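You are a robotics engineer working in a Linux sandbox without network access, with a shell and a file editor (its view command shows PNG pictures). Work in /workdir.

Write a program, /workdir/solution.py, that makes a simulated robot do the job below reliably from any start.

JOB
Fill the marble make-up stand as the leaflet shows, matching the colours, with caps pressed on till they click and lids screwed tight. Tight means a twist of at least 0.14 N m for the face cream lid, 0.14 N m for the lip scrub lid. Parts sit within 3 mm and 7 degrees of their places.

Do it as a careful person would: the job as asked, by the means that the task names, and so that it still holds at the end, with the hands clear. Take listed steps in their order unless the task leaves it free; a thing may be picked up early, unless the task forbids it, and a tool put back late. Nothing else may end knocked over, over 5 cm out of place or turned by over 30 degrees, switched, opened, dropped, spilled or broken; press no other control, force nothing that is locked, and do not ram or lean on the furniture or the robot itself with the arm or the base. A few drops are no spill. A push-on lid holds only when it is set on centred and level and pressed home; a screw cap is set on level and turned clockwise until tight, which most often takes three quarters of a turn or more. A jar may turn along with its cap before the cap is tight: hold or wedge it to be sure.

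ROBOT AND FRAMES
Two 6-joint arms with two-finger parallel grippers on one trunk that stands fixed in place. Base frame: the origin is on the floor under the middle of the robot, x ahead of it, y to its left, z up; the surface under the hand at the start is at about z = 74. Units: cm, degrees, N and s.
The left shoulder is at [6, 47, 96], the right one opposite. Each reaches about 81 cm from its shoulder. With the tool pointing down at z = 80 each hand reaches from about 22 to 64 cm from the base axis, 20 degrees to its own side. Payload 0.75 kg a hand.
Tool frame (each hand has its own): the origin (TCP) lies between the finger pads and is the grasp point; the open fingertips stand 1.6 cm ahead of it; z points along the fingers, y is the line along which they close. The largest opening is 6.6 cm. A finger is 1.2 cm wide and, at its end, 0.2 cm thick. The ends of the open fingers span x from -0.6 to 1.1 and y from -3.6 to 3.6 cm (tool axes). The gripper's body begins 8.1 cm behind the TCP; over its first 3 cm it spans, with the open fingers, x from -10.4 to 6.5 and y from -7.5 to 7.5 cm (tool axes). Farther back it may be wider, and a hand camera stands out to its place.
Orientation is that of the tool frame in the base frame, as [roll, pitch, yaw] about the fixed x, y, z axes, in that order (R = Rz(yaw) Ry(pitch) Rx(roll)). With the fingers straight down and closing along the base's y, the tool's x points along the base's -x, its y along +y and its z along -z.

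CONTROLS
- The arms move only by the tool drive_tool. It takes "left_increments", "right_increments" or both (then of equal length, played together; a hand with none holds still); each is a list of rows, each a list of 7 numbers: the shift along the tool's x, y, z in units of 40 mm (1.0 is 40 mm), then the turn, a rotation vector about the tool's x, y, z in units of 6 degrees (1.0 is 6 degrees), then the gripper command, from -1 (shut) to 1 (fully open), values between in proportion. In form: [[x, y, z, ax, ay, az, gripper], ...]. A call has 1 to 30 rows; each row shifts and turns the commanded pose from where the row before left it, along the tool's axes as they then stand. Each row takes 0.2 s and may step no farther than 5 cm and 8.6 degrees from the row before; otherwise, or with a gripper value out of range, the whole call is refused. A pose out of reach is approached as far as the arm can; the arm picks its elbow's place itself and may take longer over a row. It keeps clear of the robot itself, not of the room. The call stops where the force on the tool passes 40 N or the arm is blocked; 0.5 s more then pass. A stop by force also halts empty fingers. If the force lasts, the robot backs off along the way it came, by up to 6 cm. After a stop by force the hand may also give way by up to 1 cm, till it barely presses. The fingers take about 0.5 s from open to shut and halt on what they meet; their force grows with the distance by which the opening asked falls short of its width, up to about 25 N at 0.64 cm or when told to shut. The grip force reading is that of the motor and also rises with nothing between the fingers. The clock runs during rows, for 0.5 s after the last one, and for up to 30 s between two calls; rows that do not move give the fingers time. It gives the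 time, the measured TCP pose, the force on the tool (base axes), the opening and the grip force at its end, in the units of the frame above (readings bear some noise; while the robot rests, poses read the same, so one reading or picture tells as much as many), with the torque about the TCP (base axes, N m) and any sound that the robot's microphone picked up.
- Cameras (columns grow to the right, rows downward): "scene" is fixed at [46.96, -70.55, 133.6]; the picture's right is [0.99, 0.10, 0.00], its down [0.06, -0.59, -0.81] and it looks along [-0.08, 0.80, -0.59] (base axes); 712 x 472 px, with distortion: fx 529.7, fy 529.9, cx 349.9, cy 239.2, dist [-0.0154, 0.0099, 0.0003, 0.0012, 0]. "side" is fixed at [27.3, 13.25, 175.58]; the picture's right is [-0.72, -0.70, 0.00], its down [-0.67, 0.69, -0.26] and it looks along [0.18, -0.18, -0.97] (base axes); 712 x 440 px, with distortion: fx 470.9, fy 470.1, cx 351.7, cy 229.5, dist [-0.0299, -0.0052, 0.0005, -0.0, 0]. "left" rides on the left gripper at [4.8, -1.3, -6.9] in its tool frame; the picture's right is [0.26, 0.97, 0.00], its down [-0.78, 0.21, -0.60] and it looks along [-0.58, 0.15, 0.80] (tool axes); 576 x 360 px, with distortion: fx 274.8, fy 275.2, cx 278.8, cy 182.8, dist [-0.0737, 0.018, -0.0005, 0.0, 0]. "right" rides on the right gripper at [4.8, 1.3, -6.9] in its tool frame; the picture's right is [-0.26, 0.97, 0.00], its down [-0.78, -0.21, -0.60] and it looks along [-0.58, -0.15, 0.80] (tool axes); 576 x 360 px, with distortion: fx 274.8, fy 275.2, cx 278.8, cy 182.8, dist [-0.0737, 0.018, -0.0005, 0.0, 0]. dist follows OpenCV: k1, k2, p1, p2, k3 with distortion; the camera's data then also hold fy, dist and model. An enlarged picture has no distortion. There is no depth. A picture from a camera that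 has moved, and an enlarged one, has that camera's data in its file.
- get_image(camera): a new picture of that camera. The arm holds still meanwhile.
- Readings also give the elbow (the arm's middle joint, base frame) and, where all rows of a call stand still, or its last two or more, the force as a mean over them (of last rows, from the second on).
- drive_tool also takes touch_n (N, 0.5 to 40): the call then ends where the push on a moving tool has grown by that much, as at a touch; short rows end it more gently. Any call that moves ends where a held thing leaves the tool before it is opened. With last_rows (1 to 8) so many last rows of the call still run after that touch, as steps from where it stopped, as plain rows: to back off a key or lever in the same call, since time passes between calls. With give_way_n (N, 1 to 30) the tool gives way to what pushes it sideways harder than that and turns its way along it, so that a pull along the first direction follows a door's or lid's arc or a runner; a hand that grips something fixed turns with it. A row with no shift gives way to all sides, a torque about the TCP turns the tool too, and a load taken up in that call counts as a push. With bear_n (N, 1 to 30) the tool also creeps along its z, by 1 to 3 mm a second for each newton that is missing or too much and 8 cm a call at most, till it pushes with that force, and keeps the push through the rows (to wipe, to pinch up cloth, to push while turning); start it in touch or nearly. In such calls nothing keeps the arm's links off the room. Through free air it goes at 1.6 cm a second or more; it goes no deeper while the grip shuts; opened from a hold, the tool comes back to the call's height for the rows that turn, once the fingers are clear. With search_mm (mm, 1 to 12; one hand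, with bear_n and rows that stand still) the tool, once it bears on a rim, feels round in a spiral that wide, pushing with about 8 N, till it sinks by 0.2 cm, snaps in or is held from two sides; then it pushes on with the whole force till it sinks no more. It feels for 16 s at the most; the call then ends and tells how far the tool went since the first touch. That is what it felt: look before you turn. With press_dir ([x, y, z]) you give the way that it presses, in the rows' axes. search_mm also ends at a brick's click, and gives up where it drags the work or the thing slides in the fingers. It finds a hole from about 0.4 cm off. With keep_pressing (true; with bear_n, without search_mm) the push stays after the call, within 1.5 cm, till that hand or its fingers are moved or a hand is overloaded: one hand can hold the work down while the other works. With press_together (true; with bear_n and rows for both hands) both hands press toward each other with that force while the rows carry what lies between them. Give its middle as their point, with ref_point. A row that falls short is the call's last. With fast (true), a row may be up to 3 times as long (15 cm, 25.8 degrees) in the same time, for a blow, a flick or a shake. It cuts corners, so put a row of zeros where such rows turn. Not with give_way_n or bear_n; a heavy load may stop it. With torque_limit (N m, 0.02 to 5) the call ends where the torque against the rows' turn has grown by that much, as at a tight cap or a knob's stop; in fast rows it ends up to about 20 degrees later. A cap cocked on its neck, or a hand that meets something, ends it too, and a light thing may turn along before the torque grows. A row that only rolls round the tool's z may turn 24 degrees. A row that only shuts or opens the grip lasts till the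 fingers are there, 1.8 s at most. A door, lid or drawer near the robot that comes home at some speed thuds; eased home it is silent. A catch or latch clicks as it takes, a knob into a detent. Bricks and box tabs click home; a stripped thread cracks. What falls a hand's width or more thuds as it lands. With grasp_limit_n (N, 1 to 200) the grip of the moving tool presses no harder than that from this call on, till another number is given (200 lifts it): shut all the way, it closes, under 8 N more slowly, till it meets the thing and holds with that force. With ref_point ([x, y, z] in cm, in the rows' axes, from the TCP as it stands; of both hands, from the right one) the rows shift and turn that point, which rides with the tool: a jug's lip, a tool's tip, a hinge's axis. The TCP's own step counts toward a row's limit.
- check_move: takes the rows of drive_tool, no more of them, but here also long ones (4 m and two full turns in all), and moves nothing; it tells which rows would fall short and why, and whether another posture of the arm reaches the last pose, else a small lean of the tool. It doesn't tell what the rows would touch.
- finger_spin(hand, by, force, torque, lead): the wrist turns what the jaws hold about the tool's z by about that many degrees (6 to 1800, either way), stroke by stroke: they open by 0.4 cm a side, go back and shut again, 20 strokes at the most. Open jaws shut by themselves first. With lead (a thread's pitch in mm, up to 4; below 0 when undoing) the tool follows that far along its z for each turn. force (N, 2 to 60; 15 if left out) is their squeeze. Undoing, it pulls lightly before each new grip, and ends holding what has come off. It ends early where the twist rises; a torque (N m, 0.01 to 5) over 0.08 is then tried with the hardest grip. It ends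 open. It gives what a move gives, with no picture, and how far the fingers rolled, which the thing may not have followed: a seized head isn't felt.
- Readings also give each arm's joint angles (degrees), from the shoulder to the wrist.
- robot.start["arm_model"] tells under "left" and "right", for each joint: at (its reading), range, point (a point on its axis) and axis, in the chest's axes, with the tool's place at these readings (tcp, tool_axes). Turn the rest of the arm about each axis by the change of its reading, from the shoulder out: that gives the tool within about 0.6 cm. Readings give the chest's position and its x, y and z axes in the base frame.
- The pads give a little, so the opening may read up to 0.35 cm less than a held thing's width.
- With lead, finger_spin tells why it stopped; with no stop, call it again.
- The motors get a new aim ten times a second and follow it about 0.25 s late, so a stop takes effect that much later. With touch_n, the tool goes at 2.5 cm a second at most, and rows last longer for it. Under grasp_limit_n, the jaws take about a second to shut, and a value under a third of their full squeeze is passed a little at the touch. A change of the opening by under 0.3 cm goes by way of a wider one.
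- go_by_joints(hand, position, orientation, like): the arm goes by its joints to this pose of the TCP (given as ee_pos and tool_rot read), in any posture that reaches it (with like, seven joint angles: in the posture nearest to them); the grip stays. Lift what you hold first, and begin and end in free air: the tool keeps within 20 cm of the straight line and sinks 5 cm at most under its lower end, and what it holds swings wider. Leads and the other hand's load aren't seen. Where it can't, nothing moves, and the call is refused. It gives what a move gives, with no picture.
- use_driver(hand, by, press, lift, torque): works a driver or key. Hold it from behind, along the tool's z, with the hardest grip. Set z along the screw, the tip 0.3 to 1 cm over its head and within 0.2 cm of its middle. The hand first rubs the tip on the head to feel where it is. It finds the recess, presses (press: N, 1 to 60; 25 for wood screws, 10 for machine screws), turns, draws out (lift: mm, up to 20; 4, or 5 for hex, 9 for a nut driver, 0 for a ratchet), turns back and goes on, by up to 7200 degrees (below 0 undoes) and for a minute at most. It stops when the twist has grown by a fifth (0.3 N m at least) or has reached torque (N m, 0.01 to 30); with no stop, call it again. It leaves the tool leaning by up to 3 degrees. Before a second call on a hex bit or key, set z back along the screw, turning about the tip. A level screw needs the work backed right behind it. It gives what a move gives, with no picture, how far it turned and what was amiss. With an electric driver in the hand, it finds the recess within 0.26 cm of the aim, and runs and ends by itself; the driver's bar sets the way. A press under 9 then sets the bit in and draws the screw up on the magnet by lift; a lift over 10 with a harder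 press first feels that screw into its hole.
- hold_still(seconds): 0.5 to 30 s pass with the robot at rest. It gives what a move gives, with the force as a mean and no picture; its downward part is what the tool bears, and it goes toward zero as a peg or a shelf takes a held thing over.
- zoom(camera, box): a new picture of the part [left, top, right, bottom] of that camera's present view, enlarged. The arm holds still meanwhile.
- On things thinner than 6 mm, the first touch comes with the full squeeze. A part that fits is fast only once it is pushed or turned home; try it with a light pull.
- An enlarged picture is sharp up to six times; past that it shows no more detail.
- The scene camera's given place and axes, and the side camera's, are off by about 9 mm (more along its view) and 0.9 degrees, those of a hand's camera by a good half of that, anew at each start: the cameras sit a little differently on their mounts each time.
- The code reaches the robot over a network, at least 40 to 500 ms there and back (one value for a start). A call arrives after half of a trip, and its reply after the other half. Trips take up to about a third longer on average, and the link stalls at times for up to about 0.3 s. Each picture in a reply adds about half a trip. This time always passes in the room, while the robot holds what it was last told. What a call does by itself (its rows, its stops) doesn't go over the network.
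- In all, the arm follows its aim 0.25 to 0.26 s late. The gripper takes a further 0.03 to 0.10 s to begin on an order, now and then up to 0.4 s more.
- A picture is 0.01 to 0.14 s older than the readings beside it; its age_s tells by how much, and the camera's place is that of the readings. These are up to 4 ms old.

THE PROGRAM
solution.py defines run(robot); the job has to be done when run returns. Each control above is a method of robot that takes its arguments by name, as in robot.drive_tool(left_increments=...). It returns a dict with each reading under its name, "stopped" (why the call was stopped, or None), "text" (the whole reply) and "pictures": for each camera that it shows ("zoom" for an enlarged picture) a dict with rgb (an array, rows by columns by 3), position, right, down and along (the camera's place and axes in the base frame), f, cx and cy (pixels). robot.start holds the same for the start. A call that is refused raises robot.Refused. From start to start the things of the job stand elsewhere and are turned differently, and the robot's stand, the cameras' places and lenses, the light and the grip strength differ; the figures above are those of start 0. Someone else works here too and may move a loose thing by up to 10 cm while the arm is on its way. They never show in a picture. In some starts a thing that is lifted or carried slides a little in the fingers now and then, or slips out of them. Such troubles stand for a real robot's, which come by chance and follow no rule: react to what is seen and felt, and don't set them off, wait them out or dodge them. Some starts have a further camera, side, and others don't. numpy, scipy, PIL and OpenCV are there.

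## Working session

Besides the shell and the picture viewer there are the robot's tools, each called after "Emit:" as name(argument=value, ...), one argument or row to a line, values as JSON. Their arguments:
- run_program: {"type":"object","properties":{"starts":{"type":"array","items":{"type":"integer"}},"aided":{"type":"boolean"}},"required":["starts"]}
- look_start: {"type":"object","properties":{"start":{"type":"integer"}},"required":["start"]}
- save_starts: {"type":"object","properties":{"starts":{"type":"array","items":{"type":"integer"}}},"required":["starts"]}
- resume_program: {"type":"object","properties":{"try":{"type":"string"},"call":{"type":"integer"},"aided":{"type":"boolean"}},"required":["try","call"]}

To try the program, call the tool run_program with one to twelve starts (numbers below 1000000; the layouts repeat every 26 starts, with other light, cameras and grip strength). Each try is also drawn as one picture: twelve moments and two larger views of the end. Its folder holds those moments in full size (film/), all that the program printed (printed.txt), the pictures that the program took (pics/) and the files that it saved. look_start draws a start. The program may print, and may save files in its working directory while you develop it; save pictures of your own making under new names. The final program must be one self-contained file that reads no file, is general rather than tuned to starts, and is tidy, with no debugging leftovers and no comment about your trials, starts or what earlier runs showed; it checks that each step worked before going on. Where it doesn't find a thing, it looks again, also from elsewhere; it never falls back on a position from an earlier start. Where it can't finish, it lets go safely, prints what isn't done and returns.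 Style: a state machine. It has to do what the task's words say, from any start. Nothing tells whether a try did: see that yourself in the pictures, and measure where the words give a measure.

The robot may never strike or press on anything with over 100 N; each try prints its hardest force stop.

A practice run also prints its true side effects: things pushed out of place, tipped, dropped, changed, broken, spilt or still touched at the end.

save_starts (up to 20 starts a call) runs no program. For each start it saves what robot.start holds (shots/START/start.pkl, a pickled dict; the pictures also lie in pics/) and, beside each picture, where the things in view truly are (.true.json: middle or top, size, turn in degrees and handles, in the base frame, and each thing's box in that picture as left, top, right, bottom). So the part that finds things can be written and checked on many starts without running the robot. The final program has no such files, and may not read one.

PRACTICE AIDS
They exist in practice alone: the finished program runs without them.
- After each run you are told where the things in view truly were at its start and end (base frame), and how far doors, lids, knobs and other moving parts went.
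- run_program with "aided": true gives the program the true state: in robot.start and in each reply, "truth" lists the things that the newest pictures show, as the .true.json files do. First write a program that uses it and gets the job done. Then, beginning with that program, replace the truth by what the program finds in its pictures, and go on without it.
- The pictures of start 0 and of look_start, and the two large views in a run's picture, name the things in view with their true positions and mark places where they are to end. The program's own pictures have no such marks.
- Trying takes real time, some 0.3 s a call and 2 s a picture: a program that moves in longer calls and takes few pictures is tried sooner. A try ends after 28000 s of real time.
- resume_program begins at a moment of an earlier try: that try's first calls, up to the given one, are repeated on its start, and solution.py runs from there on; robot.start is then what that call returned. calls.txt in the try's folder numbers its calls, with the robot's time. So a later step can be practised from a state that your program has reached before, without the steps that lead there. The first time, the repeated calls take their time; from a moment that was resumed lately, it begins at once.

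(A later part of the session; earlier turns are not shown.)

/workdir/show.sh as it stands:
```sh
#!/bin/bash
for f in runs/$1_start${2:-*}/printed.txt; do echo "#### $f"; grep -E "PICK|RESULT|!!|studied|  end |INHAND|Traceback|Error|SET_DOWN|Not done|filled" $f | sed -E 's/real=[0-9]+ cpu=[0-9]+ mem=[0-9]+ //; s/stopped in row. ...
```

Emit:
run_program(
  starts=[52,54,56,58,59,61,62,63,64,53],
  aided=true,
)

```text
start 52: the program ran to its end; ended at 2582 s after 1539 calls; force stops 0; side effects: none; picture: runs/020_start52/film.png
truly, at the start (base frame, cm): marble make-up stand middle [52.9, 6.0, 75.5], turned -91.0 degrees; red lipstick middle [51.1, 24.5, 77.2], turned -82.0 degrees; orange lipstick middle [45.8, 38.1, 77.2], turned -74.0 degrees; pink lipstick middle [46.2, 25.5, 77.2], turned -76.0 degrees; purple lipstick middle [51.9, 34.8, 77.2], turned -117.0 degrees; brown lipstick middle [38.4, 29.7, 77.2], turned -88.0 degrees; face cream pot middle [67.5, -19.4, 75.8], turned -56.0 degrees; lip scrub pot middle [60.6, 29.3, 75.8], turned -83.0 degrees; powder brush middle [59.7, -17.6, 78.1], turned -110.0 degrees; red lipstick cap middle [61.2, -24.9, 75.9], turned -61.0 degrees; orange lipstick cap middle [42.8, -17.0, 75.9], turned -65.0 degrees; pink lipstick cap middle [43.9, -26.5, 75.9], turned -105.0 degrees; purple lipstick cap middle [37.2, -16.3, 75.9], turned -104.0 degrees; brown lipstick cap middle [49.4, -10.9, 75.9], turned -71.0 degrees; face cream lid middle [57.4, 36.7, 74.7], turned -109.0 degrees; lip scrub lid middle [55.1, -27.7, 74.7], turned -83.0 degrees
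truly, at the end (base frame, cm): marble make-up stand middle [52.9, 6.0, 75.5], turned -91.0 degrees; red lipstick middle [57.1, 15.9, 78.6], turned -98.0 degrees; orange lipstick middle [57.0, 10.9, 78.6], turned -70.0 degrees; pink lipstick middle [56.9, 5.9, 78.6], turned 176.0 degrees; purple lipstick middle [56.8, 0.9, 78.6], turned 123.0 degrees; brown lipstick middle [56.7, -4.1, 78.6], turned -136.0 degrees; face cream pot middle [49.8, 13.5, 77.6], turned 88.0 degrees; lip scrub pot middle [49.6, -1.5, 77.6], turned -92.0 degrees; powder brush middle [49.6, 6.0, 79.5], turned -141.0 degrees; red lipstick cap middle [57.1, 15.9, 80.6], turned -66.0 degrees; orange lipstick cap middle [57.0, 10.9, 80.6], turned -46.0 degrees; pink lipstick cap middle [56.9, 5.9, 80.6], turned -59.0 degrees; purple lipstick cap middle [56.8, 0.9, 80.6], turned -176.0 degrees; brown lipstick cap middle [56.7, -4.1, 80.6], turned -33.0 degrees; face cream lid middle [49.8, 13.5, 79.4], turned 165.0 degrees; lip scrub lid middle [49.6, -1.5, 79.4], turned 157.0 degrees

start 54: the program ran to its end; ended at 2135 s after 1367 calls; force stops 0; side effects: none; picture: runs/020_start54/film.png
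truly, at the start (base frame, cm): marble make-up stand middle [52.3, 2.9, 75.5], turned -107.0 degrees; red lipstick middle [54.6, 26.3, 77.2], turned -77.0 degrees; orange lipstick middle [41.8, 38.8, 77.2], turned -117.0 degrees; pink lipstick middle [36.0, 15.8, 77.2], turned -96.0 degrees; purple lipstick middle [41.6, 23.8, 77.2], turned -92.0 degrees; brown lipstick middle [47.2, 24.7, 77.2], turned -85.0 degrees; face cream pot middle [60.7, -19.3, 75.8], turned -85.0 degrees; lip scrub pot middle [61.0, 27.5, 75.8], turned -125.0 degrees; powder brush middle [67.3, -4.3, 78.1], turned -117.0 degrees; red lipstick cap middle [51.5, -20.5, 75.9], turned -110.0 degrees; orange lipstick cap middle [36.6, -13.3, 75.9], turned -112.0 degrees; pink lipstick cap middle [52.1, -26.6, 75.9], turned -64.0 degrees; purple lipstick cap middle [46.1, -20.3, 75.9], turned -88.0 degrees; brown lipstick cap middle [50.2, -15.7, 75.9], turned -72.0 degrees; face cream lid middle [52.3, 35.0, 74.7], turned -96.0 degrees; lip scrub lid middle [66.9, -26.0, 74.7], turned -82.0 degrees
truly, at the end (base frame, cm): marble make-up stand middle [52.3, 2.9, 75.5], turned -107.0 degrees; red lipstick middle [59.1, 11.3, 78.6], turned -119.0 degrees; orange lipstick middle [57.7, 6.5, 78.6], turned -16.0 degrees; pink lipstick middle [56.2, 1.8, 78.6], turned -120.0 degrees; purple lipstick middle [54.7, -3.0, 78.6], turned -159.0 degrees; brown lipstick middle [53.3, -7.8, 78.6], turned -120.0 degrees; face cream pot middle [51.5, 11.1, 77.6], turned -18.0 degrees; lip scrub pot middle [47.1, -3.3, 77.6], turned -109.0 degrees; powder brush middle [49.3, 3.9, 79.5], turned -141.0 degrees; red lipstick cap middle [59.1, 11.3, 80.6], turned -90.0 degrees; orange lipstick cap middle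 [57.7, 6.5, 80.6], turned -63.0 degrees; pink lipstick cap middle [56.2, 1.8, 80.6], turned -98.0 degrees; purple lipstick cap middle [54.7, -3.0, 80.6], turned -128.0 degrees; brown lipstick cap middle [53.3, -7.8, 80.6], turned -56.0 degrees; face cream lid middle [51.5, 11.1, 79.4], turned 163.0 degrees; lip scrub lid middle [47.1, -3.3, 79.4], turned -170.0 degrees

start 56: the program ran to its end; ended at 2162 s after 1370 calls; force stops 0; side effects: none; picture: runs/020_start56/film.png
truly, at the start (base frame, cm): marble make-up stand middle [52.2, 2.9, 75.5], turned -106.0 degrees; red lipstick middle [42.1, 26.6, 77.2], turned -67.0 degrees; orange lipstick middle [52.5, 26.5, 77.2], turned -80.0 degrees; pink lipstick middle [34.5, 20.3, 77.2], turned -66.0 degrees; purple lipstick middle [51.3, 21.5, 77.2], turned -96.0 degrees; brown lipstick middle [48.3, 34.8, 77.2], turned -87.0 degrees; face cream pot middle [62.5, -18.8, 75.8], turned -69.0 degrees; lip scrub pot middle [60.7, 27.4, 75.8], turned -83.0 degrees; powder brush middle [71.7, -13.9, 78.1], turned -89.0 degrees; red lipstick cap middle [42.6, -22.3, 75.9], turned -113.0 degrees; orange lipstick cap middle [36.3, -11.5, 75.9], turned -52.0 degrees; pink lipstick cap middle [42.3, -31.0, 75.9], turned -109.0 degrees; purple lipstick cap middle [48.8, -16.2, 75.9], turned -117.0 degrees; brown lipstick cap middle [54.2, -15.1, 75.9], turned -101.0 degrees; face cream lid middle [57.6, 36.4, 74.7], turned -53.0 degrees; lip scrub lid middle [66.2, -26.4, 74.7], turned -87.0 degrees
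truly, at the end (base frame, cm): marble make-up stand middle [52.2, 2.9, 75.5], turned -106.0 degrees; red lipstick middle [58.7, 11.5, 78.6], turned -16.0 degrees; orange lipstick middle [57.3, 6.7, 78.6], turned -23.0 degrees; pink lipstick middle [56.0, 1.9, 78.6], turned 43.0 degrees; purple lipstick middle [54.7, -3.0, 78.6], turned -162.0 degrees; brown lipstick middle [53.3, -7.8, 78.6], turned -139.0 degrees; face cream pot middle [51.1, 11.0, 77.6], turned -17.0 degrees; lip scrub pot middle [47.1, -3.4, 77.6], turned -107.0 degrees; powder brush middle [49.1, 3.8, 79.5], turned -93.0 degrees; red lipstick cap middle [58.7, 11.5, 80.6], turned -80.0 degrees; orange lipstick cap middle [57.3, 6.7, 80.6], turned 6.0 degrees; pink lipstick cap middle [56.0, 1.9, 80.6], turned -179.0 degrees; purple lipstick cap middle [54.7, -3.0, 80.6], turned -67.0 degrees; brown lipstick cap middle [53.3, -7.8, 80.6], turned -99.0 degrees; face cream lid middle [51.1, 11.0, 79.4], turned -159.0 degrees; lip scrub lid middle [47.1, -3.4, 79.4], turned -169.0 degrees

start 58: the program ran to its end; ended at 2884 s after 1643 calls; force stops 1, the hardest at 40 N; side effects: none; picture: runs/020_start58/film.png
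truly, at the start (base frame, cm): marble make-up stand middle [54.3, 4.8, 75.5], turned -89.0 degrees; red lipstick middle [42.1, 13.3, 77.2], turned -103.0 degrees; orange lipstick middle [60.9, 42.6, 77.2], turned -72.0 degrees; pink lipstick middle [40.3, 27.0, 77.2], turned -104.0 degrees; purple lipstick middle [49.0, 27.7, 77.2], turned -97.0 degrees; brown lipstick middle [44.1, 31.6, 77.2], turned -60.0 degrees; face cream pot middle [62.2, -16.1, 75.8], turned -101.0 degrees; lip scrub pot middle [67.5, 17.0, 75.8], turned -104.0 degrees; powder brush middle [66.2, -5.9, 78.1], turned -85.0 degrees; red lipstick cap middle [42.4, -20.0, 75.9], turned -99.0 degrees; orange lipstick cap middle [47.6, -17.4, 75.9], turned -75.0 degrees; pink lipstick cap middle [55.9, -29.6, 75.9], turned -67.0 degrees; purple lipstick cap middle [39.1, -9.7, 75.9], turned -121.0 degrees; brown lipstick cap middle [55.8, -12.6, 75.9], turned -63.0 degrees; face cream lid middle [58.5, 33.3, 74.7], turned -102.0 degrees; lip scrub lid middle [61.5, -30.1, 74.7], turned -119.0 degrees
truly, at the end (base frame, cm): marble make-up stand middle [54.3, 4.8, 75.5], turned -89.0 degrees; red lipstick middle [58.3, 14.9, 78.6], turned -84.0 degrees; orange lipstick middle [58.3, 9.9, 78.6], turned -106.0 degrees; pink lipstick middle [58.3, 4.9, 78.6], turned -157.0 degrees; purple lipstick middle [58.4, -0.1, 78.6], turned -133.0 degrees; brown lipstick middle [58.4, -5.1, 78.6], turned -122.0 degrees; face cream pot middle [51.0, 12.3, 77.6], turned 179.0 degrees; lip scrub pot middle [51.2, -2.7, 77.6], turned -1.0 degrees; powder brush middle [51.2, 4.8, 79.5], turned -64.0 degrees; red lipstick cap middle [58.3, 14.9, 80.6], turned -69.0 degrees; orange lipstick cap middle [58.3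, 9.9, 80.6], turned -68.0 degrees; pink lipstick cap middle [58.3, 4.9, 80.6], turned 20.0 degrees; purple lipstick cap middle [58.4, -0.1, 80.6], turned -50.0 degrees; brown lipstick cap middle [58.4, -5.1, 80.6], turned -28.0 degrees; face cream lid middle [51.0, 12.3, 79.4], turned 153.0 degrees; lip scrub lid middle [51.2, -2.7, 79.4], turned 179.0 degrees

start 59: the program ran to its end; ended at 2895 s after 1618 calls; force stops 0; side effects: none; picture: runs/020_start59/film.png
truly, at the start (base frame, cm): marble make-up stand middle [57.2, 8.0, 75.5], turned -84.0 degrees; red lipstick middle [51.9, 25.7, 77.2], turned -98.0 degrees; orange lipstick middle [39.8, 36.9, 77.2], turned -95.0 degrees; pink lipstick middle [56.6, 27.1, 77.2], turned -67.0 degrees; purple lipstick middle [43.6, 25.2, 77.2], turned -104.0 degrees; brown lipstick middle [44.5, 20.8, 77.2], turned -64.0 degrees; face cream pot middle [59.5, -14.1, 75.8], turned -44.0 degrees; lip scrub pot middle [63.5, 27.6, 75.8], turned -125.0 degrees; powder brush middle [68.1, -16.2, 78.1], turned -92.0 degrees; red lipstick cap middle [53.4, -23.0, 75.9], turned -71.0 degrees; orange lipstick cap middle [37.2, -12.7, 75.9], turned -122.0 degrees; pink lipstick cap middle [51.2, -28.8, 75.9], turned -87.0 degrees; purple lipstick cap middle [34.2, -8.7, 75.9], turned -92.0 degrees; brown lipstick cap middle [42.6, -14.4, 75.9], turned -122.0 degrees; face cream lid middle [53.6, 37.8, 74.7], turned -122.0 degrees; lip scrub lid middle [57.7, -30.0, 74.7], turned -88.0 degrees
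truly, at the end (base frame, cm): marble make-up stand middle [57.2, 7.9, 75.5], turned -84.0 degrees; red lipstick middle [60.3, 18.3, 78.6], turned -129.0 degrees; orange lipstick middle [60.7, 13.3, 78.6], turned -40.0 degrees; pink lipstick middle [61.2, 8.4, 78.6], turned -89.0 degrees; purple lipstick middle [61.7, 3.4, 78.6], turned -171.0 degrees; brown lipstick middle [62.2, -1.6, 78.6], turned -152.0 degrees; face cream pot middle [53.3, 15.1, 77.6], turned 94.0 degrees; lip scrub pot middle [54.8, 0.2, 77.6], turned 94.0 degrees; powder brush middle [54.1, 7.7, 79.5], turned -85.0 degrees; red lipstick cap middle [60.3, 18.3, 80.6], turned -66.0 degrees; orange lipstick cap middle [60.7, 13.3, 80.6], turned -130.0 degrees; pink lipstick cap middle [61.2, 8.4, 80.6], turned -4.0 degrees; purple lipstick cap middle [61.7, 3.4, 80.6], turned -63.0 degrees; brown lipstick cap middle [62.2, -1.6, 80.6], turned 149.0 degrees; face cream lid middle [53.3, 15.1, 79.4], turned 145.0 degrees; lip scrub lid middle [54.8, 0.2, 79.4], turned 167.0 degrees

start 61: the program ran to its end; ended at 2468 s after 1459 calls; force stops 0; side effects: none; picture: runs/020_start61/film.png
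truly, at the start (base frame, cm): marble make-up stand middle [51.7, 6.6, 75.5], turned -111.0 degrees; red lipstick middle [51.7, 25.2, 77.2], turned -114.0 degrees; orange lipstick middle [46.3, 36.0, 77.2], turned -70.0 degrees; pink lipstick middle [38.9, 25.4, 77.2], turned -79.0 degrees; purple lipstick middle [45.0, 27.1, 77.2], turned -101.0 degrees; brown lipstick middle [42.3, 31.9, 77.2], turned -87.0 degrees; face cream pot middle [59.7, -14.4, 75.8], turned -85.0 degrees; lip scrub pot middle [60.9, 28.7, 75.8], turned -99.0 degrees; powder brush middle [67.2, -17.4, 78.1], turned -96.0 degrees; red lipstick cap middle [53.4, -22.0, 75.9], turned -68.0 degrees; orange lipstick cap middle [34.1, -10.1, 75.9], turned -62.0 degrees; pink lipstick cap middle [49.6, -29.4, 75.9], turned -97.0 degrees; purple lipstick cap middle [44.8, -21.4, 75.9], turned -124.0 degrees; brown lipstick cap middle [53.6, -12.1, 75.9], turned -55.0 degrees; face cream lid middle [60.1, 37.9, 74.7], turned -103.0 degrees; lip scrub lid middle [65.0, -25.4, 74.7], turned -84.0 degrees
truly, at the end (base frame, cm): marble make-up stand middle [51.7, 6.6, 75.5], turned -111.0 degrees; red lipstick middle [59.0, 14.5, 78.6], turned -125.0 degrees; orange lipstick middle [57.1, 9.9, 78.6], turned 25.0 degrees; pink lipstick middle [55.4, 5.2, 78.6], turned -134.0 degrees; purple lipstick middle [53.6, 0.5, 78.6], turned 167.0 degrees; brown lipstick middle [51.9, -4.1, 78.6], turned 9.0 degrees; face cream pot middle [51.3, 14.8, 77.6], turned 68.0 degrees; lip scrub pot middle [46.0, 0.7, 77.6], turned -112.0 degrees; powder brush middle [48.7, 7.8, 79.5], turned -77.0 degrees; red lipstick cap middle [59.0, 14.5, 80.6], turned 26.0 degrees; orange lipstick cap middle [57.1, 9.9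, 80.6], turned -5.0 degrees; pink lipstick cap middle [55.4, 5.2, 80.6], turned 12.0 degrees; purple lipstick cap middle [53.6, 0.5, 80.6], turned -44.0 degrees; brown lipstick cap middle [51.9, -4.1, 80.6], turned -25.0 degrees; face cream lid middle [51.3, 14.8, 79.4], turned 149.0 degrees; lip scrub lid middle [46.0, 0.7, 79.4], turned -177.0 degrees

start 62: the program ran to its end; ended at 2294 s after 1427 calls; force stops 0; side effects: none; picture: runs/020_start62/film.png
truly, at the start (base frame, cm): marble make-up stand middle [57.9, 6.1, 75.5], turned -99.0 degrees; red lipstick middle [45.3, 16.2, 77.2], turned -105.0 degrees; orange lipstick middle [41.0, 26.5, 77.2], turned -85.0 degrees; pink lipstick middle [38.7, 15.8, 77.2], turned -60.0 degrees; purple lipstick middle [46.4, 27.6, 77.2], turned -76.0 degrees; brown lipstick middle [38.1, 31.2, 77.2], turned -79.0 degrees; face cream pot middle [61.9, -16.0, 75.8], turned -107.0 degrees; lip scrub pot middle [67.1, 29.9, 75.8], turned -86.0 degrees; powder brush middle [70.2, -12.3, 78.1], turned -70.0 degrees; red lipstick cap middle [60.7, -22.4, 75.9], turned -85.0 degrees; orange lipstick cap middle [40.2, -12.1, 75.9], turned -115.0 degrees; pink lipstick cap middle [41.2, -16.9, 75.9], turned -99.0 degrees; purple lipstick cap middle [51.4, -19.1, 75.9], turned -92.0 degrees; brown lipstick cap middle [40.2, -3.5, 75.9], turned -60.0 degrees; face cream lid middle [56.4, 28.6, 74.7], turned -127.0 degrees; lip scrub lid middle [60.7, -28.1, 74.7], turned -108.0 degrees
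truly, at the end (base frame, cm): marble make-up stand middle [57.9, 6.1, 75.5], turned -99.0 degrees; red lipstick middle [63.5, 15.3, 78.6], turned -137.0 degrees; orange lipstick middle [62.7, 10.3, 78.6], turned -136.0 degrees; pink lipstick middle [61.9, 5.4, 78.6], turned -100.0 degrees; purple lipstick middle [61.1, 0.5, 78.6], turned -85.0 degrees; brown lipstick middle [60.3, -4.5, 78.6], turned -101.0 degrees; face cream pot middle [56.0, 14.0, 77.6], turned -101.0 degrees; lip scrub pot middle [53.6, -0.9, 77.6], turned -100.0 degrees; powder brush middle [54.7, 6.6, 79.5], turned -50.0 degrees; red lipstick cap middle [63.5, 15.3, 80.6], turned -4.0 degrees; orange lipstick cap middle [62.7, 10.3, 80.6], turned -60.0 degrees; pink lipstick cap middle [61.9, 5.4, 80.6], turned -52.0 degrees; purple lipstick cap middle [61.1, 0.5, 80.6], turned -168.0 degrees; brown lipstick cap middle [60.3, -4.5, 80.6], turned -117.0 degrees; face cream lid middle [56.0, 14.0, 79.4], turned 129.0 degrees; lip scrub lid middle [53.6, -0.9, 79.4], turned 145.0 degrees

start 63: the program ran to its end; ended at 2623 s after 1505 calls; force stops 0; side effects: none; picture: runs/020_start63/film.png
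truly, at the start (base frame, cm): marble make-up stand middle [55.9, 5.1, 75.5], turned -97.0 degrees; red lipstick middle [51.8, 22.8, 77.2], turned -88.0 degrees; orange lipstick middle [52.2, 36.5, 77.2], turned -79.0 degrees; pink lipstick middle [38.5, 18.9, 77.2], turned -89.0 degrees; purple lipstick middle [46.9, 23.0, 77.2], turned -115.0 degrees; brown lipstick middle [37.7, 28.8, 77.2], turned -100.0 degrees; face cream pot middle [66.7, -19.3, 75.8], turned -74.0 degrees; lip scrub pot middle [65.1, 27.2, 75.8], turned -122.0 degrees; powder brush middle [60.7, -15.0, 78.1], turned -79.0 degrees; red lipstick cap middle [58.7, -22.3, 75.9], turned -70.0 degrees; orange lipstick cap middle [41.2, -11.8, 75.9], turned -99.0 degrees; pink lipstick cap middle [47.3, -15.3, 75.9], turned -90.0 degrees; purple lipstick cap middle [36.5, -18.3, 75.9], turned -63.0 degrees; brown lipstick cap middle [40.7, -4.3, 75.9], turned -54.0 degrees; face cream lid middle [54.2, 30.2, 74.7], turned -63.0 degrees; lip scrub lid middle [63.8, -29.8, 74.7], turned -63.0 degrees
truly, at the end (base frame, cm): marble make-up stand middle [55.9, 5.1, 75.5], turned -97.0 degrees; red lipstick middle [61.0, 14.6, 78.6], turned -118.0 degrees; orange lipstick middle [60.5, 9.6, 78.6], turned -140.0 degrees; pink lipstick middle [59.9, 4.6, 78.6], turned -133.0 degrees; purple lipstick middle [59.4, -0.4, 78.6], turned 159.0 degrees; brown lipstick middle [58.8, -5.3, 78.6], turned -158.0 degrees; face cream pot middle [53.6, 12.9, 77.6], turned 82.0 degrees; lip scrub pot middle [51.9, -2.0, 77.6], turned -98.0 degrees; powder brush middle [52.8, 5.4, 79.5], turned -99.0 degrees; red lipstick cap middle [61.0, 14.6, 80.6], turned -1.0 degrees; orange lipstick cap middle [60.5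, 9.6, 80.6], turned -52.0 degrees; pink lipstick cap middle [59.9, 4.6, 80.6], turned 14.0 degrees; purple lipstick cap middle [59.4, -0.4, 80.6], turned -139.0 degrees; brown lipstick cap middle [58.8, -5.3, 80.6], turned -99.0 degrees; face cream lid middle [53.6, 12.9, 79.4], turned -158.0 degrees; lip scrub lid middle [51.9, -2.0, 79.4], turned -146.0 degrees

start 64: the program ran to its end; ended at 2618 s after 1511 calls; force stops 0; side effects: none; picture: runs/020_start64/film.png
truly, at the start (base frame, cm): marble make-up stand middle [55.6, 5.2, 75.5], turned -97.0 degrees; red lipstick middle [51.2, 23.8, 77.2], turned -70.0 degrees; orange lipstick middle [60.6, 40.5, 77.2], turned -92.0 degrees; pink lipstick middle [55.8, 24.0, 77.2], turned -53.0 degrees; purple lipstick middle [42.8, 30.0, 77.2], turned -61.0 degrees; brown lipstick middle [41.1, 22.6, 77.2], turned -91.0 degrees; face cream pot middle [60.6, -19.4, 75.8], turned -86.0 degrees; lip scrub pot middle [63.2, 27.3, 75.8], turned -118.0 degrees; powder brush middle [71.6, -14.5, 78.1], turned -90.0 degrees; red lipstick cap middle [52.5, -23.4, 75.9], turned -106.0 degrees; orange lipstick cap middle [41.4, -11.6, 75.9], turned -51.0 degrees; pink lipstick cap middle [48.3, -29.3, 75.9], turned -105.0 degrees; purple lipstick cap middle [48.1, -15.5, 75.9], turned -128.0 degrees; brown lipstick cap middle [53.1, -13.3, 75.9], turned -117.0 degrees; face cream lid middle [53.2, 30.9, 74.7], turned -52.0 degrees; lip scrub lid middle [57.4, -26.8, 74.7], turned -96.0 degrees
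truly, at the end (base frame, cm): marble make-up stand middle [55.6, 5.2, 75.5], turned -97.0 degrees; red lipstick middle [60.7, 14.7, 78.6], turned -109.0 degrees; orange lipstick middle [60.2, 9.7, 78.6], turned -97.0 degrees; pink lipstick middle [59.5, 4.7, 78.6], turned 3.0 degrees; purple lipstick middle [59.0, -0.2, 78.6], turned -144.0 degrees; brown lipstick middle [58.4, -5.2, 78.6], turned -147.0 degrees; face cream pot middle [53.3, 13.1, 77.6], turned -8.0 degrees; lip scrub pot middle [51.5, -1.8, 77.6], turned -98.0 degrees; powder brush middle [52.4, 5.6, 79.5], turned -68.0 degrees; red lipstick cap middle [60.7, 14.7, 80.6], turned -27.0 degrees; orange lipstick cap middle [60.2, 9.7, 80.6], turned 4.0 degrees; pink lipstick cap middle [59.5, 4.7, 80.6], turned 0.0 degrees; purple lipstick cap middle [59.0, -0.2, 80.6], turned -56.0 degrees; brown lipstick cap middle [58.4, -5.2, 80.6], turned -87.0 degrees; face cream lid middle [53.3, 13.1, 79.4], turned -134.0 degrees; lip scrub lid middle [51.5, -1.8, 79.4], turned -149.0 degrees

start 53: the program ran to its end; ended at 2409 s after 1449 calls; force stops 0; side effects: none; picture: runs/020_start53/film.png
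truly, at the start (base frame, cm): marble make-up stand middle [53.4, 6.4, 75.5], turned -96.0 degrees; red lipstick middle [50.3, 24.2, 77.2], turned -84.0 degrees; orange lipstick middle [36.5, 36.0, 77.2], turned -80.0 degrees; pink lipstick middle [46.5, 26.6, 77.2], turned -94.0 degrees; purple lipstick middle [55.5, 27.8, 77.2], turned -111.0 degrees; brown lipstick middle [36.0, 30.4, 77.2], turned -90.0 degrees; face cream pot middle [59.5, -18.3, 75.8], turned -85.0 degrees; lip scrub pot middle [61.2, 27.6, 75.8], turned -71.0 degrees; powder brush middle [65.3, -16.4, 78.1], turned -78.0 degrees; red lipstick cap middle [54.7, -22.4, 75.9], turned -97.0 degrees; orange lipstick cap middle [41.4, -15.6, 75.9], turned -62.0 degrees; pink lipstick cap middle [36.4, -17.2, 75.9], turned -85.0 degrees; purple lipstick cap middle [42.1, -22.3, 75.9], turned -70.0 degrees; brown lipstick cap middle [48.4, -15.7, 75.9], turned -84.0 degrees; face cream lid middle [61.6, 40.0, 74.7], turned -87.0 degrees; lip scrub lid middle [57.8, -30.6, 74.7], turned -89.0 degrees
truly, at the end (base frame, cm): marble make-up stand middle [53.5, 6.4, 75.5], turned -96.0 degrees; red lipstick middle [58.5, 15.9, 78.6], turned -78.0 degrees; orange lipstick middle [58.0, 10.9, 78.6], turned 36.0 degrees; pink lipstick middle [57.4, 6.0, 78.6], turned -145.0 degrees; purple lipstick middle [56.9, 1.0, 78.6], turned 140.0 degrees; brown lipstick middle [56.4, -4.0, 78.6], turned -142.0 degrees; face cream pot middle [51.1, 14.2, 77.6], turned -8.0 degrees; lip scrub pot middle [49.5, -0.7, 77.6], turned -7.0 degrees; powder brush middle [50.3, 6.7, 79.5], turned -49.0 degrees; red lipstick cap middle [58.5, 15.9, 80.6], turned -66.0 degrees; orange lipstick cap middle [58.0, 10.9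, 80.6], turned -52.0 degrees; pink lipstick cap middle [57.4, 6.0, 80.6], turned -20.0 degrees; purple lipstick cap middle [56.9, 1.0, 80.6], turned -126.0 degrees; brown lipstick cap middle [56.4, -4.0, 80.6], turned -111.0 degrees; face cream lid middle [51.1, 14.2, 79.4], turned 163.0 degrees; lip scrub lid middle [49.5, -0.7, 79.4], turned 166.0 degrees
```

```bash
cd /workdir; for f in runs/020_start*/printed.txt; do echo "#### $f"; grep -E "!!|~~|Traceback|Error|SET_DOWN|Not done|filled|studied|  end " $f | sed -E 's/real=[0-9]+ cpu=[0-9]+ mem=[0-9]+ //; s/stopped in row.*left the tool/LEFT/; s/  +/ /g' | cut -c1-200; done
```

```text
#### runs/020_start52/printed.txt
!! pick, purple lipstick: the fingers haven't got it
 studied purple lipstick 4 0.82 0.82 [34.4 3.1 77.3] lean 0 yaw -13 TRUE [34.4, 2.7, 77.2] foot 74.0 tilt 0 yaw -160.0 d27
 ~~ 1006.8 PICK MOVED red lipstick cap [37.7, -0.3, 75.9] -> [39.6, 4.4, 75.9] tilt 0 yaw -61.0 
!! pick, red cap: it is no longer there
 studied red cap 4 0.89 0.89 [39.5 4.9 76. ] lean 0 yaw -34 TRUE [39.6, 4.4, 75.9] foot 74.0 tilt 0 yaw -61.0 d52
 end 0.01 d53
The stand is filled.
#### runs/020_start53/printed.txt
The stand is filled.
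#### runs/020_start54/printed.txt
The stand is filled.
#### runs/020_start56/printed.txt
The stand is filled.
#### runs/020_start58/printed.txt
 ~~ 755.2 STOP stopped in row 4 (right hand): the force on the tool passed its limit at 40 N (the readings are from after the stop); the commanded pose is now the measured one op 1.32 tcp [58.6 0.4 86
!! put, purple lipstick: stopped in row 4 (right hand): the force on the tool passed its limit at 40 N (the readings are from after the stop); the commanded pose is now the measured one
== 755.2 SET_DOWN purple lipstick TRUE [58.9, 0.3, 84.9] foot 81.7 tilt 2 yaw -175.0
 studied purple lipstick 4 0.81 0.81 [37.6 0.3 77.2] lean 0 yaw -11 TRUE [38.1, 0.3, 77.2] foot 74.0 tilt 0 yaw -175.0 d35
 ~~ 1790.8 RELEASE MOVED brown lipstick [58.6, -5.0, 79.0] -> [58.4, -5.1, 78.6] tilt 0 yaw -122.0 
 ~~ 1882.0 PICK MOVED face cream pot [38.2, 0.3, 75.8] -> [41.0, 8.1, 75.8] tilt 0 yaw -149.0 
!! pick, teal pot: it is no longer there
 studied teal pot 4 0.82 0.82 [40.5 8.1 75.9] lean 0 yaw -90 TRUE [41.0, 8.1, 75.8] foot 74.0 tilt 0 yaw -149.0 d106
The stand is filled.
#### runs/020_start59/printed.txt
!! pick, brown cap: it is no longer there
 studied brown cap 4 0.75 0.75 [ 42.6 -14.1 75.9] lean 0 yaw 54 TRUE [42.6, -14.4, 75.9] foot 74.0 tilt 0 yaw -122.0 d74
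 end 0.02 d75
!! pick, brown cap: it is no longer there
 studied brown cap 4 0.75 0.75 [ 42.6 -14.1 75.9] lean 0 yaw 50 TRUE [42.6, -14.4, 75.9] foot 74.0 tilt 0 yaw -122.0 d79
 end 0.02 d80
 ~~ 1858.8 STOP LEFT; the commanded pose is now the measured one op 0.0 tcp [63.2 28.2 87.1] 
!! pick, yellow pot: LEFT; the commanded pose is now the measured one
 studied yellow pot 4 0.81 0.81 [62.5 29. 75.8] lean 0 yaw -161 TRUE [62.7, 28.6, 75.8] foot 74.0 tilt 0 yaw -121.0 d101
 ~~ 1954.6 STOP LEFT; the commanded pose is now the measured one op 0.0 tcp [62.4 29.3 87.5] 
!! pick, yellow pot: LEFT; the commanded pose is now the measured one
 studied yellow pot 4 0.82 0.82 [60.7 30. 75.8] lean 0 yaw -179 TRUE [60.9, 29.6, 75.8] foot 74.0 tilt 0 yaw -83.0 d105
!! check, teal lid: it isn't seated
Not done: teal lid
#### runs/020_start61/printed.txt
 ~~ 706.2 PICK MOVED red lipstick cap [53.4, -22.0, 75.9] -> [50.8, -14.2, 75.9] tilt 0 yaw -66.0 
!! pick, red cap: it is no longer there
 ~~ 708.3 RECOVER MOVED red lipstick cap [50.8, -14.2, 75.9] -> [50.6, -13.5, 75.9] tilt 0 yaw -66.0 
 studied red cap 4 0.89 0.89 [ 50.9 -13.1 76. ] lean 0 yaw 67 TRUE [50.6, -13.5, 75.9] foot 74.0 tilt 0 yaw -66.0 d33
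 end 0.01 d37
The stand is filled.
#### runs/020_start62/printed.txt
 ~~ 1166.3 PICK MOVED purple lipstick cap [51.4, -19.1, 75.9] -> [41.7, -19.2, 75.9] tilt 0 yaw -94.0 
!! pick, purple cap: it is no longer there
 studied purple cap 4 0.91 0.91 [ 41.6 -19.1 75.9] lean 0 yaw 77 TRUE [41.7, -19.2, 75.9] foot 74.0 tilt 0 yaw -94.0 d68
 end 0.01 d69
!! check, teal lid: it isn't seated
Not done: teal lid
#### runs/020_start63/printed.txt
 ~~ 870.3 PICK MOVED red lipstick cap [58.7, -22.3, 75.9] -> [53.9, -17.0, 75.9] tilt 0 yaw -87.0 
!! pick, red cap: it is no longer there
 ~~ 872.3 RECOVER MOVED red lipstick cap [53.9, -17.0, 75.9] -> [52.1, -15.1, 75.9] tilt 0 yaw -87.0 
 studied red cap 4 0.90 0.90 [ 52.3 -14.3 75.9] lean 0 yaw 43 TRUE [52.1, -15.1, 75.9] foot 74.0 tilt 0 yaw -87.0 d43
 end 0.01 d47
The stand is filled.
#### runs/020_start64/printed.txt
 ~~ 351.1 PICK MOVED orange lipstick [60.6, 40.5, 77.2] -> [61.1, 39.7, 77.2] tilt 0 yaw -97.0 
 ~~ 398.8 STOP LEFT; the commanded pose is now the measured one op 0.0 tcp [57.8 9. 80.9] 
!! put, orange lipstick: LEFT; the commanded pose is now the measured one
!! check, orange lipstick: it isn't seated
 ~~ 476.8 PICK MOVED orange lipstick [60.8, 9.6, 79.4] -> [60.1, 9.7, 78.7] tilt 0 yaw -97.0 
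 ~~ 773.8 CARRY INHAND purple lipstick [-7.5 10.9 5.8] [58.8, -0.1, 88.2] tilt 1 op 1.31 stop None 
 ~~ 1066.5 CARRY INHAND red lipstick cap [ 2.6 -12.4 -0.3] [35.7, -2.7, 86.9] tilt 1 op 1.89 stop None 
 ~~ 1425.7 CARRY INHAND pink lipstick cap [-14.1 4.9 6.1] [57.5, 3.9, 86.9] tilt 2 op 1.87 stop None 
 ~~ 1524.9 CARRY INHAND purple lipstick cap [ -4.4 -11.1 1.7] [56.6, -2.4, 86.7] tilt 7 op 1.88 stop None 
The stand is filled.
```

```bash
cd /workdir && for s in 59 62; do echo "### $s"; awk '/PICK teal lid/{p=1} p' runs/020_start$s/printed.txt | grep -v "^ *$" | cut -c1-220 | head -48; done
```

```text
### 59
== t=2183.2 real=2500 cpu=189 mem=348 PICK teal lid at [53.3 38.1 74. ] lean 0 left cost 1.4 tilt 10 grip 1.15 halt None
    seen 0.93 [-0.   0.4 -0.7] d118
    seen 0.96 [ 0.4 -0.1 -0.3] d119
    seen 0.96 [0.1 0.1 0. ] d120
    shut  op 3.71 push 1.9 TRUE [53.7, 37.9, 74.8] foot 74.0 tilt 0 yaw -121.0 
    held stand [ 0.5 -0.3] slip [-1.2  0.4 -0.4] [ 1.2  0.4 -1.5] base [0.6 0.4] [-0.5 -0.3] 94/97 67/81 70/80 180/181 52/53 96/134 lean 0.8 err [ 0.4 -0.6 -0.9] truetilt 1 d121
    held stand [-0.1 -0.2] slip [ 0.1 -0.  -0.2] [-0.2  0.8  0.7] base [-0.1  0.2] [0.2 0.1] 69/69 65/81 62/66 211/212 39/44 85/97 lean 0.5 err [ 0.4 -0.6 -0.4] truetilt 1 d122
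    gate [ 0.1 -0.6 10.7] op 3.71 push 3.4 TRUE [53.3, 15.0, 80.5] foot 79.8 tilt 1 yaw -122.0 
    down [0.9 0.2 2.7] op 3.71 push 7.7 TRUE [53.4, 15.1, 79.8] foot 79.0 tilt 1 yaw -122.0 
    turn 120 tw 0.04 (78.9, 120.0, 0) 
    turn 240 tw 0.18 (78.8, 3.0, 0) 
    turn 360 tw 0.07 (78.7, -115.0, 0) 
    turn 450 tw 0.20 (78.6, 156.0, 0) 
    turn 460 tw 0.31 (78.6, 147.0, 0) 
    turn 463 tw 0.68 (78.6, 145.0, 0) 
    away  op 5.2 push -5.1 TRUE [53.3, 15.1, 79.4] foot 78.6 tilt 0 yaw 145.0 
    seat 0.81 [-0.7  1.1 -2.6] lean 6.3 d123
!!  check, teal lid: it isn't seated
== 2471.2 RECOVER teal lid TRUE [53.3, 15.1, 79.4] foot 78.6 tilt 0 yaw 145.0
== t=2473.6 real=2845 cpu=196 mem=348 PICK yellow lid at [ 57.8 -29.7  74. ] lean 0 right cost 3.9 tilt 30 grip 1.15 halt None
    seen None [0. 0. 0.] d124
    seen 0.98 [-0.9 -0.2 -0.7] d125
    seen 0.98 [-0.3 -0.1  0.1] d126
    shut  op 3.79 push 3.0 TRUE [57.6, -29.9, 74.8] foot 74.0 tilt 0 yaw -88.0 
    held stand [0.2 0.1] slip [-0.  -0.3  0.2] [-0.4  0.3  0.9] base [-0.2  0.7] [-0.4  0.1] 141/143 84/86 106/107 195/195 44/47 132/140 lean 1.3 err [ 1.3 -0.1 -0.5] truetilt 1 d127
    held stand [0.2 0. ] slip [-0.3  0.1  0.2] [ 0.5 -0.7 -1.9] base [-0.1  0. ] [0.1 0.2] 110/111 80/87 86/89 197/197 30/44 103/118 lean 1.6 err [ 0.9  0.3 -1.1] truetilt 1 d128
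    gate [ 0.1 -0.4 11. ] op 3.79 push 2.2 TRUE [54.8, 0.1, 80.6] foot 79.8 tilt 1 yaw -101.0 
    down [1.5 0.4 2.3] op 3.79 push 8.4 TRUE [54.9, 0.1, 79.8] foot 79.0 tilt 1 yaw -101.0 
    turn 120 tw 0.08 (78.9, 141.0, 0) 
    turn 240 tw 0.03 (78.8, 23.0, 0) 
    turn 360 tw 0.06 (78.7, -96.0, 1) 
    turn 450 tw 0.27 (78.6, 175.0, 0) 
    turn 460 tw 0.23 (78.6, 167.0, 1) 
    turn 463 tw 0.55 (78.6, 167.0, 0) 
    away  op 5.22 push -5.7 TRUE [54.8, 0.2, 79.4] foot 78.6 tilt 0 yaw 167.0 
    seat 0.78 [-0.1 -0.  -1.6] lean 4.2 d129
== t=2778.3 real=3160 cpu=203 mem=348 PICK brush at [ 68.1 -15.8  74. ] lean 0 right cost 5.4 tilt 45 grip 7.3 halt None
    seen None [0. 0. 0.] d130
    seen 0.89 [ 0.1  0.6 -0.4] d131
    seen 0.7 [-4.8 -2.6  2.4] d132
    shut  op 3.12 push 2.8 TRUE [68.1, -16.1, 78.1] foot 74.0 tilt 1 yaw -92.0 
    held stand [0.2 0.2] slip [-1.6 -0.1  3.1] [ 0.1 -0.6  1.4] 0/0 58/89 207/209 68/75 lean 3.7 err [-0.3 -0.2  0.9] truetilt 3 d133
    held stand [-0.4 -0.2] slip [-1.7 -1.   2. ] [-0.5  1.9  0.9] 36/36 49/93 219/220 60/91 lean 1.5 err [ 0.9 -0.3 -0.5] truetilt 1 d134
    gate [-0.6 -1.3 17. ] op 3.12 push 1.9 TRUE [53.9, 7.6, 81.2] foot 77.0 tilt 2 yaw -85.0 
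    down [1.3 1.6 0. ] op 3.12 push 7.2 TRUE [54.0, 7.8, 79.5] foot 75.4 tilt 2 yaw -85.0 
    away  op 4.86 push -6.3 TRUE [54.1, 7.7, 79.5] foot 75.4 tilt 0 yaw -85.0 
    seat 0.79 [-1.   0.5  0.1] lean 0.7 d135
== 2851.1 INSPECT brush TRUE [54.1, 7.7, 79.5] foot 75.4 tilt 0 yaw -85.0
### 62
== t=1660.6 real=2052 cpu=201 mem=343 PICK teal lid at [56.1 28.9 73.9] lean 0 left cost 1.5 tilt 15 grip 1.15 halt None
    seen 0.93 [ 0.6 -0.3 -0.4] d100
    seen 0.95 [ 0.8 -0.6 -0. ] d101
    seen 0.96 [0.2 0.1 0.5] d102
    shut  op 3.73 push 3.6 TRUE [56.4, 28.8, 74.8] foot 74.0 tilt 0 yaw -127.0 
    held stand [ 0.3 -0.1] slip [ 1.1  0.1 -0.9] [-0.4  1.8  1.5] base [0.7 0.6] [-0.4 -0.5] 174/176 67/73 96/104 201/202 46/51 81/138 lean 2.4 err [ 0.4  0.1 -0.4] truetilt 1 d103
    held stand [0. 0.] slip [ 0.2 -0.2 -0.3] [ 0.1 -0.   0.5] base [-0.1  0.2] [0.2 0.1] 151/154 65/74 84/86 201/203 44/47 74/107 lean 0.8 err [0.7 0.6 0.2] truetilt 2 d104
    gate [-0.4  0.1 11.8] op 3.73 push 2.6 TRUE [55.9, 13.9, 80.6] foot 79.8 tilt 2 yaw -139.0 
    down [0.7 0.8 3.4] op 3.77 push 9.4 TRUE [56.0, 14.0, 79.8] foot 79.0 tilt 1 yaw -139.0 
    turn 120 tw 0.09 (78.9, 105.0, 0) 
    turn 240 tw 0.09 (78.8, -14.0, 0) 
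    turn 360 tw 0.11 (78.7, -133.0, 0) 
    turn 450 tw 0.24 (78.7, 138.0, 1) 
    turn 460 tw 0.26 (78.6, 134.0, 0) 
    turn 463 tw 0.27 (78.6, 131.0, 0) 
    turn 466 tw 0.33 (78.6, 129.0, 0) 
    turn 469 tw 0.62 (78.6, 129.0, 0) 
    away  op 5.21 push -5.2 TRUE [56.0, 14.0, 79.4] foot 78.6 tilt 0 yaw 129.0 
    seat 0.83 [-0.7  0.5 -3.1] lean 6.2 d105
!!  check, teal lid: it isn't seated
== 1917.3 RECOVER teal lid TRUE [56.0, 14.0, 79.4] foot 78.6 tilt 0 yaw 129.0
== t=1919.3 real=2330 cpu=209 mem=343 PICK yellow lid at [ 60.6 -28.   74. ] lean 0 right cost 3.1 tilt 25 grip 1.15 halt None
    seen None [-0.5  0.3 -0. ] d106
    seen 0.97 [-0.1  0.7 -1. ] d107
    seen 0.98 [-0.3 -0.4  0.4] d108
    shut  op 3.8 push 4.5 TRUE [60.7, -28.1, 74.8] foot 74.0 tilt 0 yaw -108.0 
    held stand [0.1 0.2] slip [-0.8 -0.6  0.3] [-0.3  0.4  2. ] base [0.  0.6] [-0.4 -0.1] 112/114 80/86 117/117 168/168 46/47 114/142 lean 0.5 err [ 1.2 -0.1 -0.6] truetilt 1 d109
    held stand [ 0.1 -0.1] slip [-0.  -0.  -0.1] [ 0.2 -0.4 -1.2] base [ 0. -0.] [-0.1  0.1] 110/112 83/86 76/78 176/176 38/42 94/111 lean 0.4 err [ 0.9 -0.1 -0.4] truetilt 1 d110
    gate [-0.6  0.3 10.9] op 3.8 push 2.5 TRUE [53.5, -0.8, 80.5] foot 79.8 tilt 0 yaw -123.0 
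    down [1.7 0.7 2.8] op 3.8 push 9.8 TRUE [53.7, -0.8, 79.8] foot 79.0 tilt 0 yaw -124.0 
    turn 120 tw 0.08 (78.9, 119.0, 0) 
    turn 240 tw 0.06 (78.8, 1.0, 0) 
    turn 360 tw 0.05 (78.9, -119.0, 0) 
    turn 450 tw 0.21 (78.6, 153.0, 1) 
    turn 453 tw 0.27 (78.6, 151.0, 1) 
    turn 456 tw 0.24 (78.6, 148.0, 1) 
    turn 459 tw 0.28 (78.6, 145.0, 1) 
    turn 462 tw 0.35 (78.6, 145.0, 1) 
    turn 465 tw 0.26 (78.6, 145.0, 1) 
    turn 468 tw 0.24 (78.7, 145.0, 0) 
    turn 471 tw 0.50 (78.7, 145.0, 0) 
    away  op 5.21 push -5.1 TRUE [53.6, -0.9, 79.4] foot 78.6 tilt 0 yaw 145.0 
    seat 0.76 [ 0.5  0.6 -1.7] lean 5.7 d111
== t=2187.4 real=2683 cpu=216 mem=343 PICK brush at [ 70.  -12.2  74. ] lean 0 right cost 5.3 tilt 45 grip 7.3 halt None
    seen None [0. 0. 0.] d112
    seen 0.84 [ 0.2  0.5 -0.8] d113
    seen 0.76 [-3.4 -1.7  1.3] d114
    shut  op 3.11 push 2.3 TRUE [70.2, -12.3, 78.1] foot 74.0 tilt 0 yaw -70.0 
```

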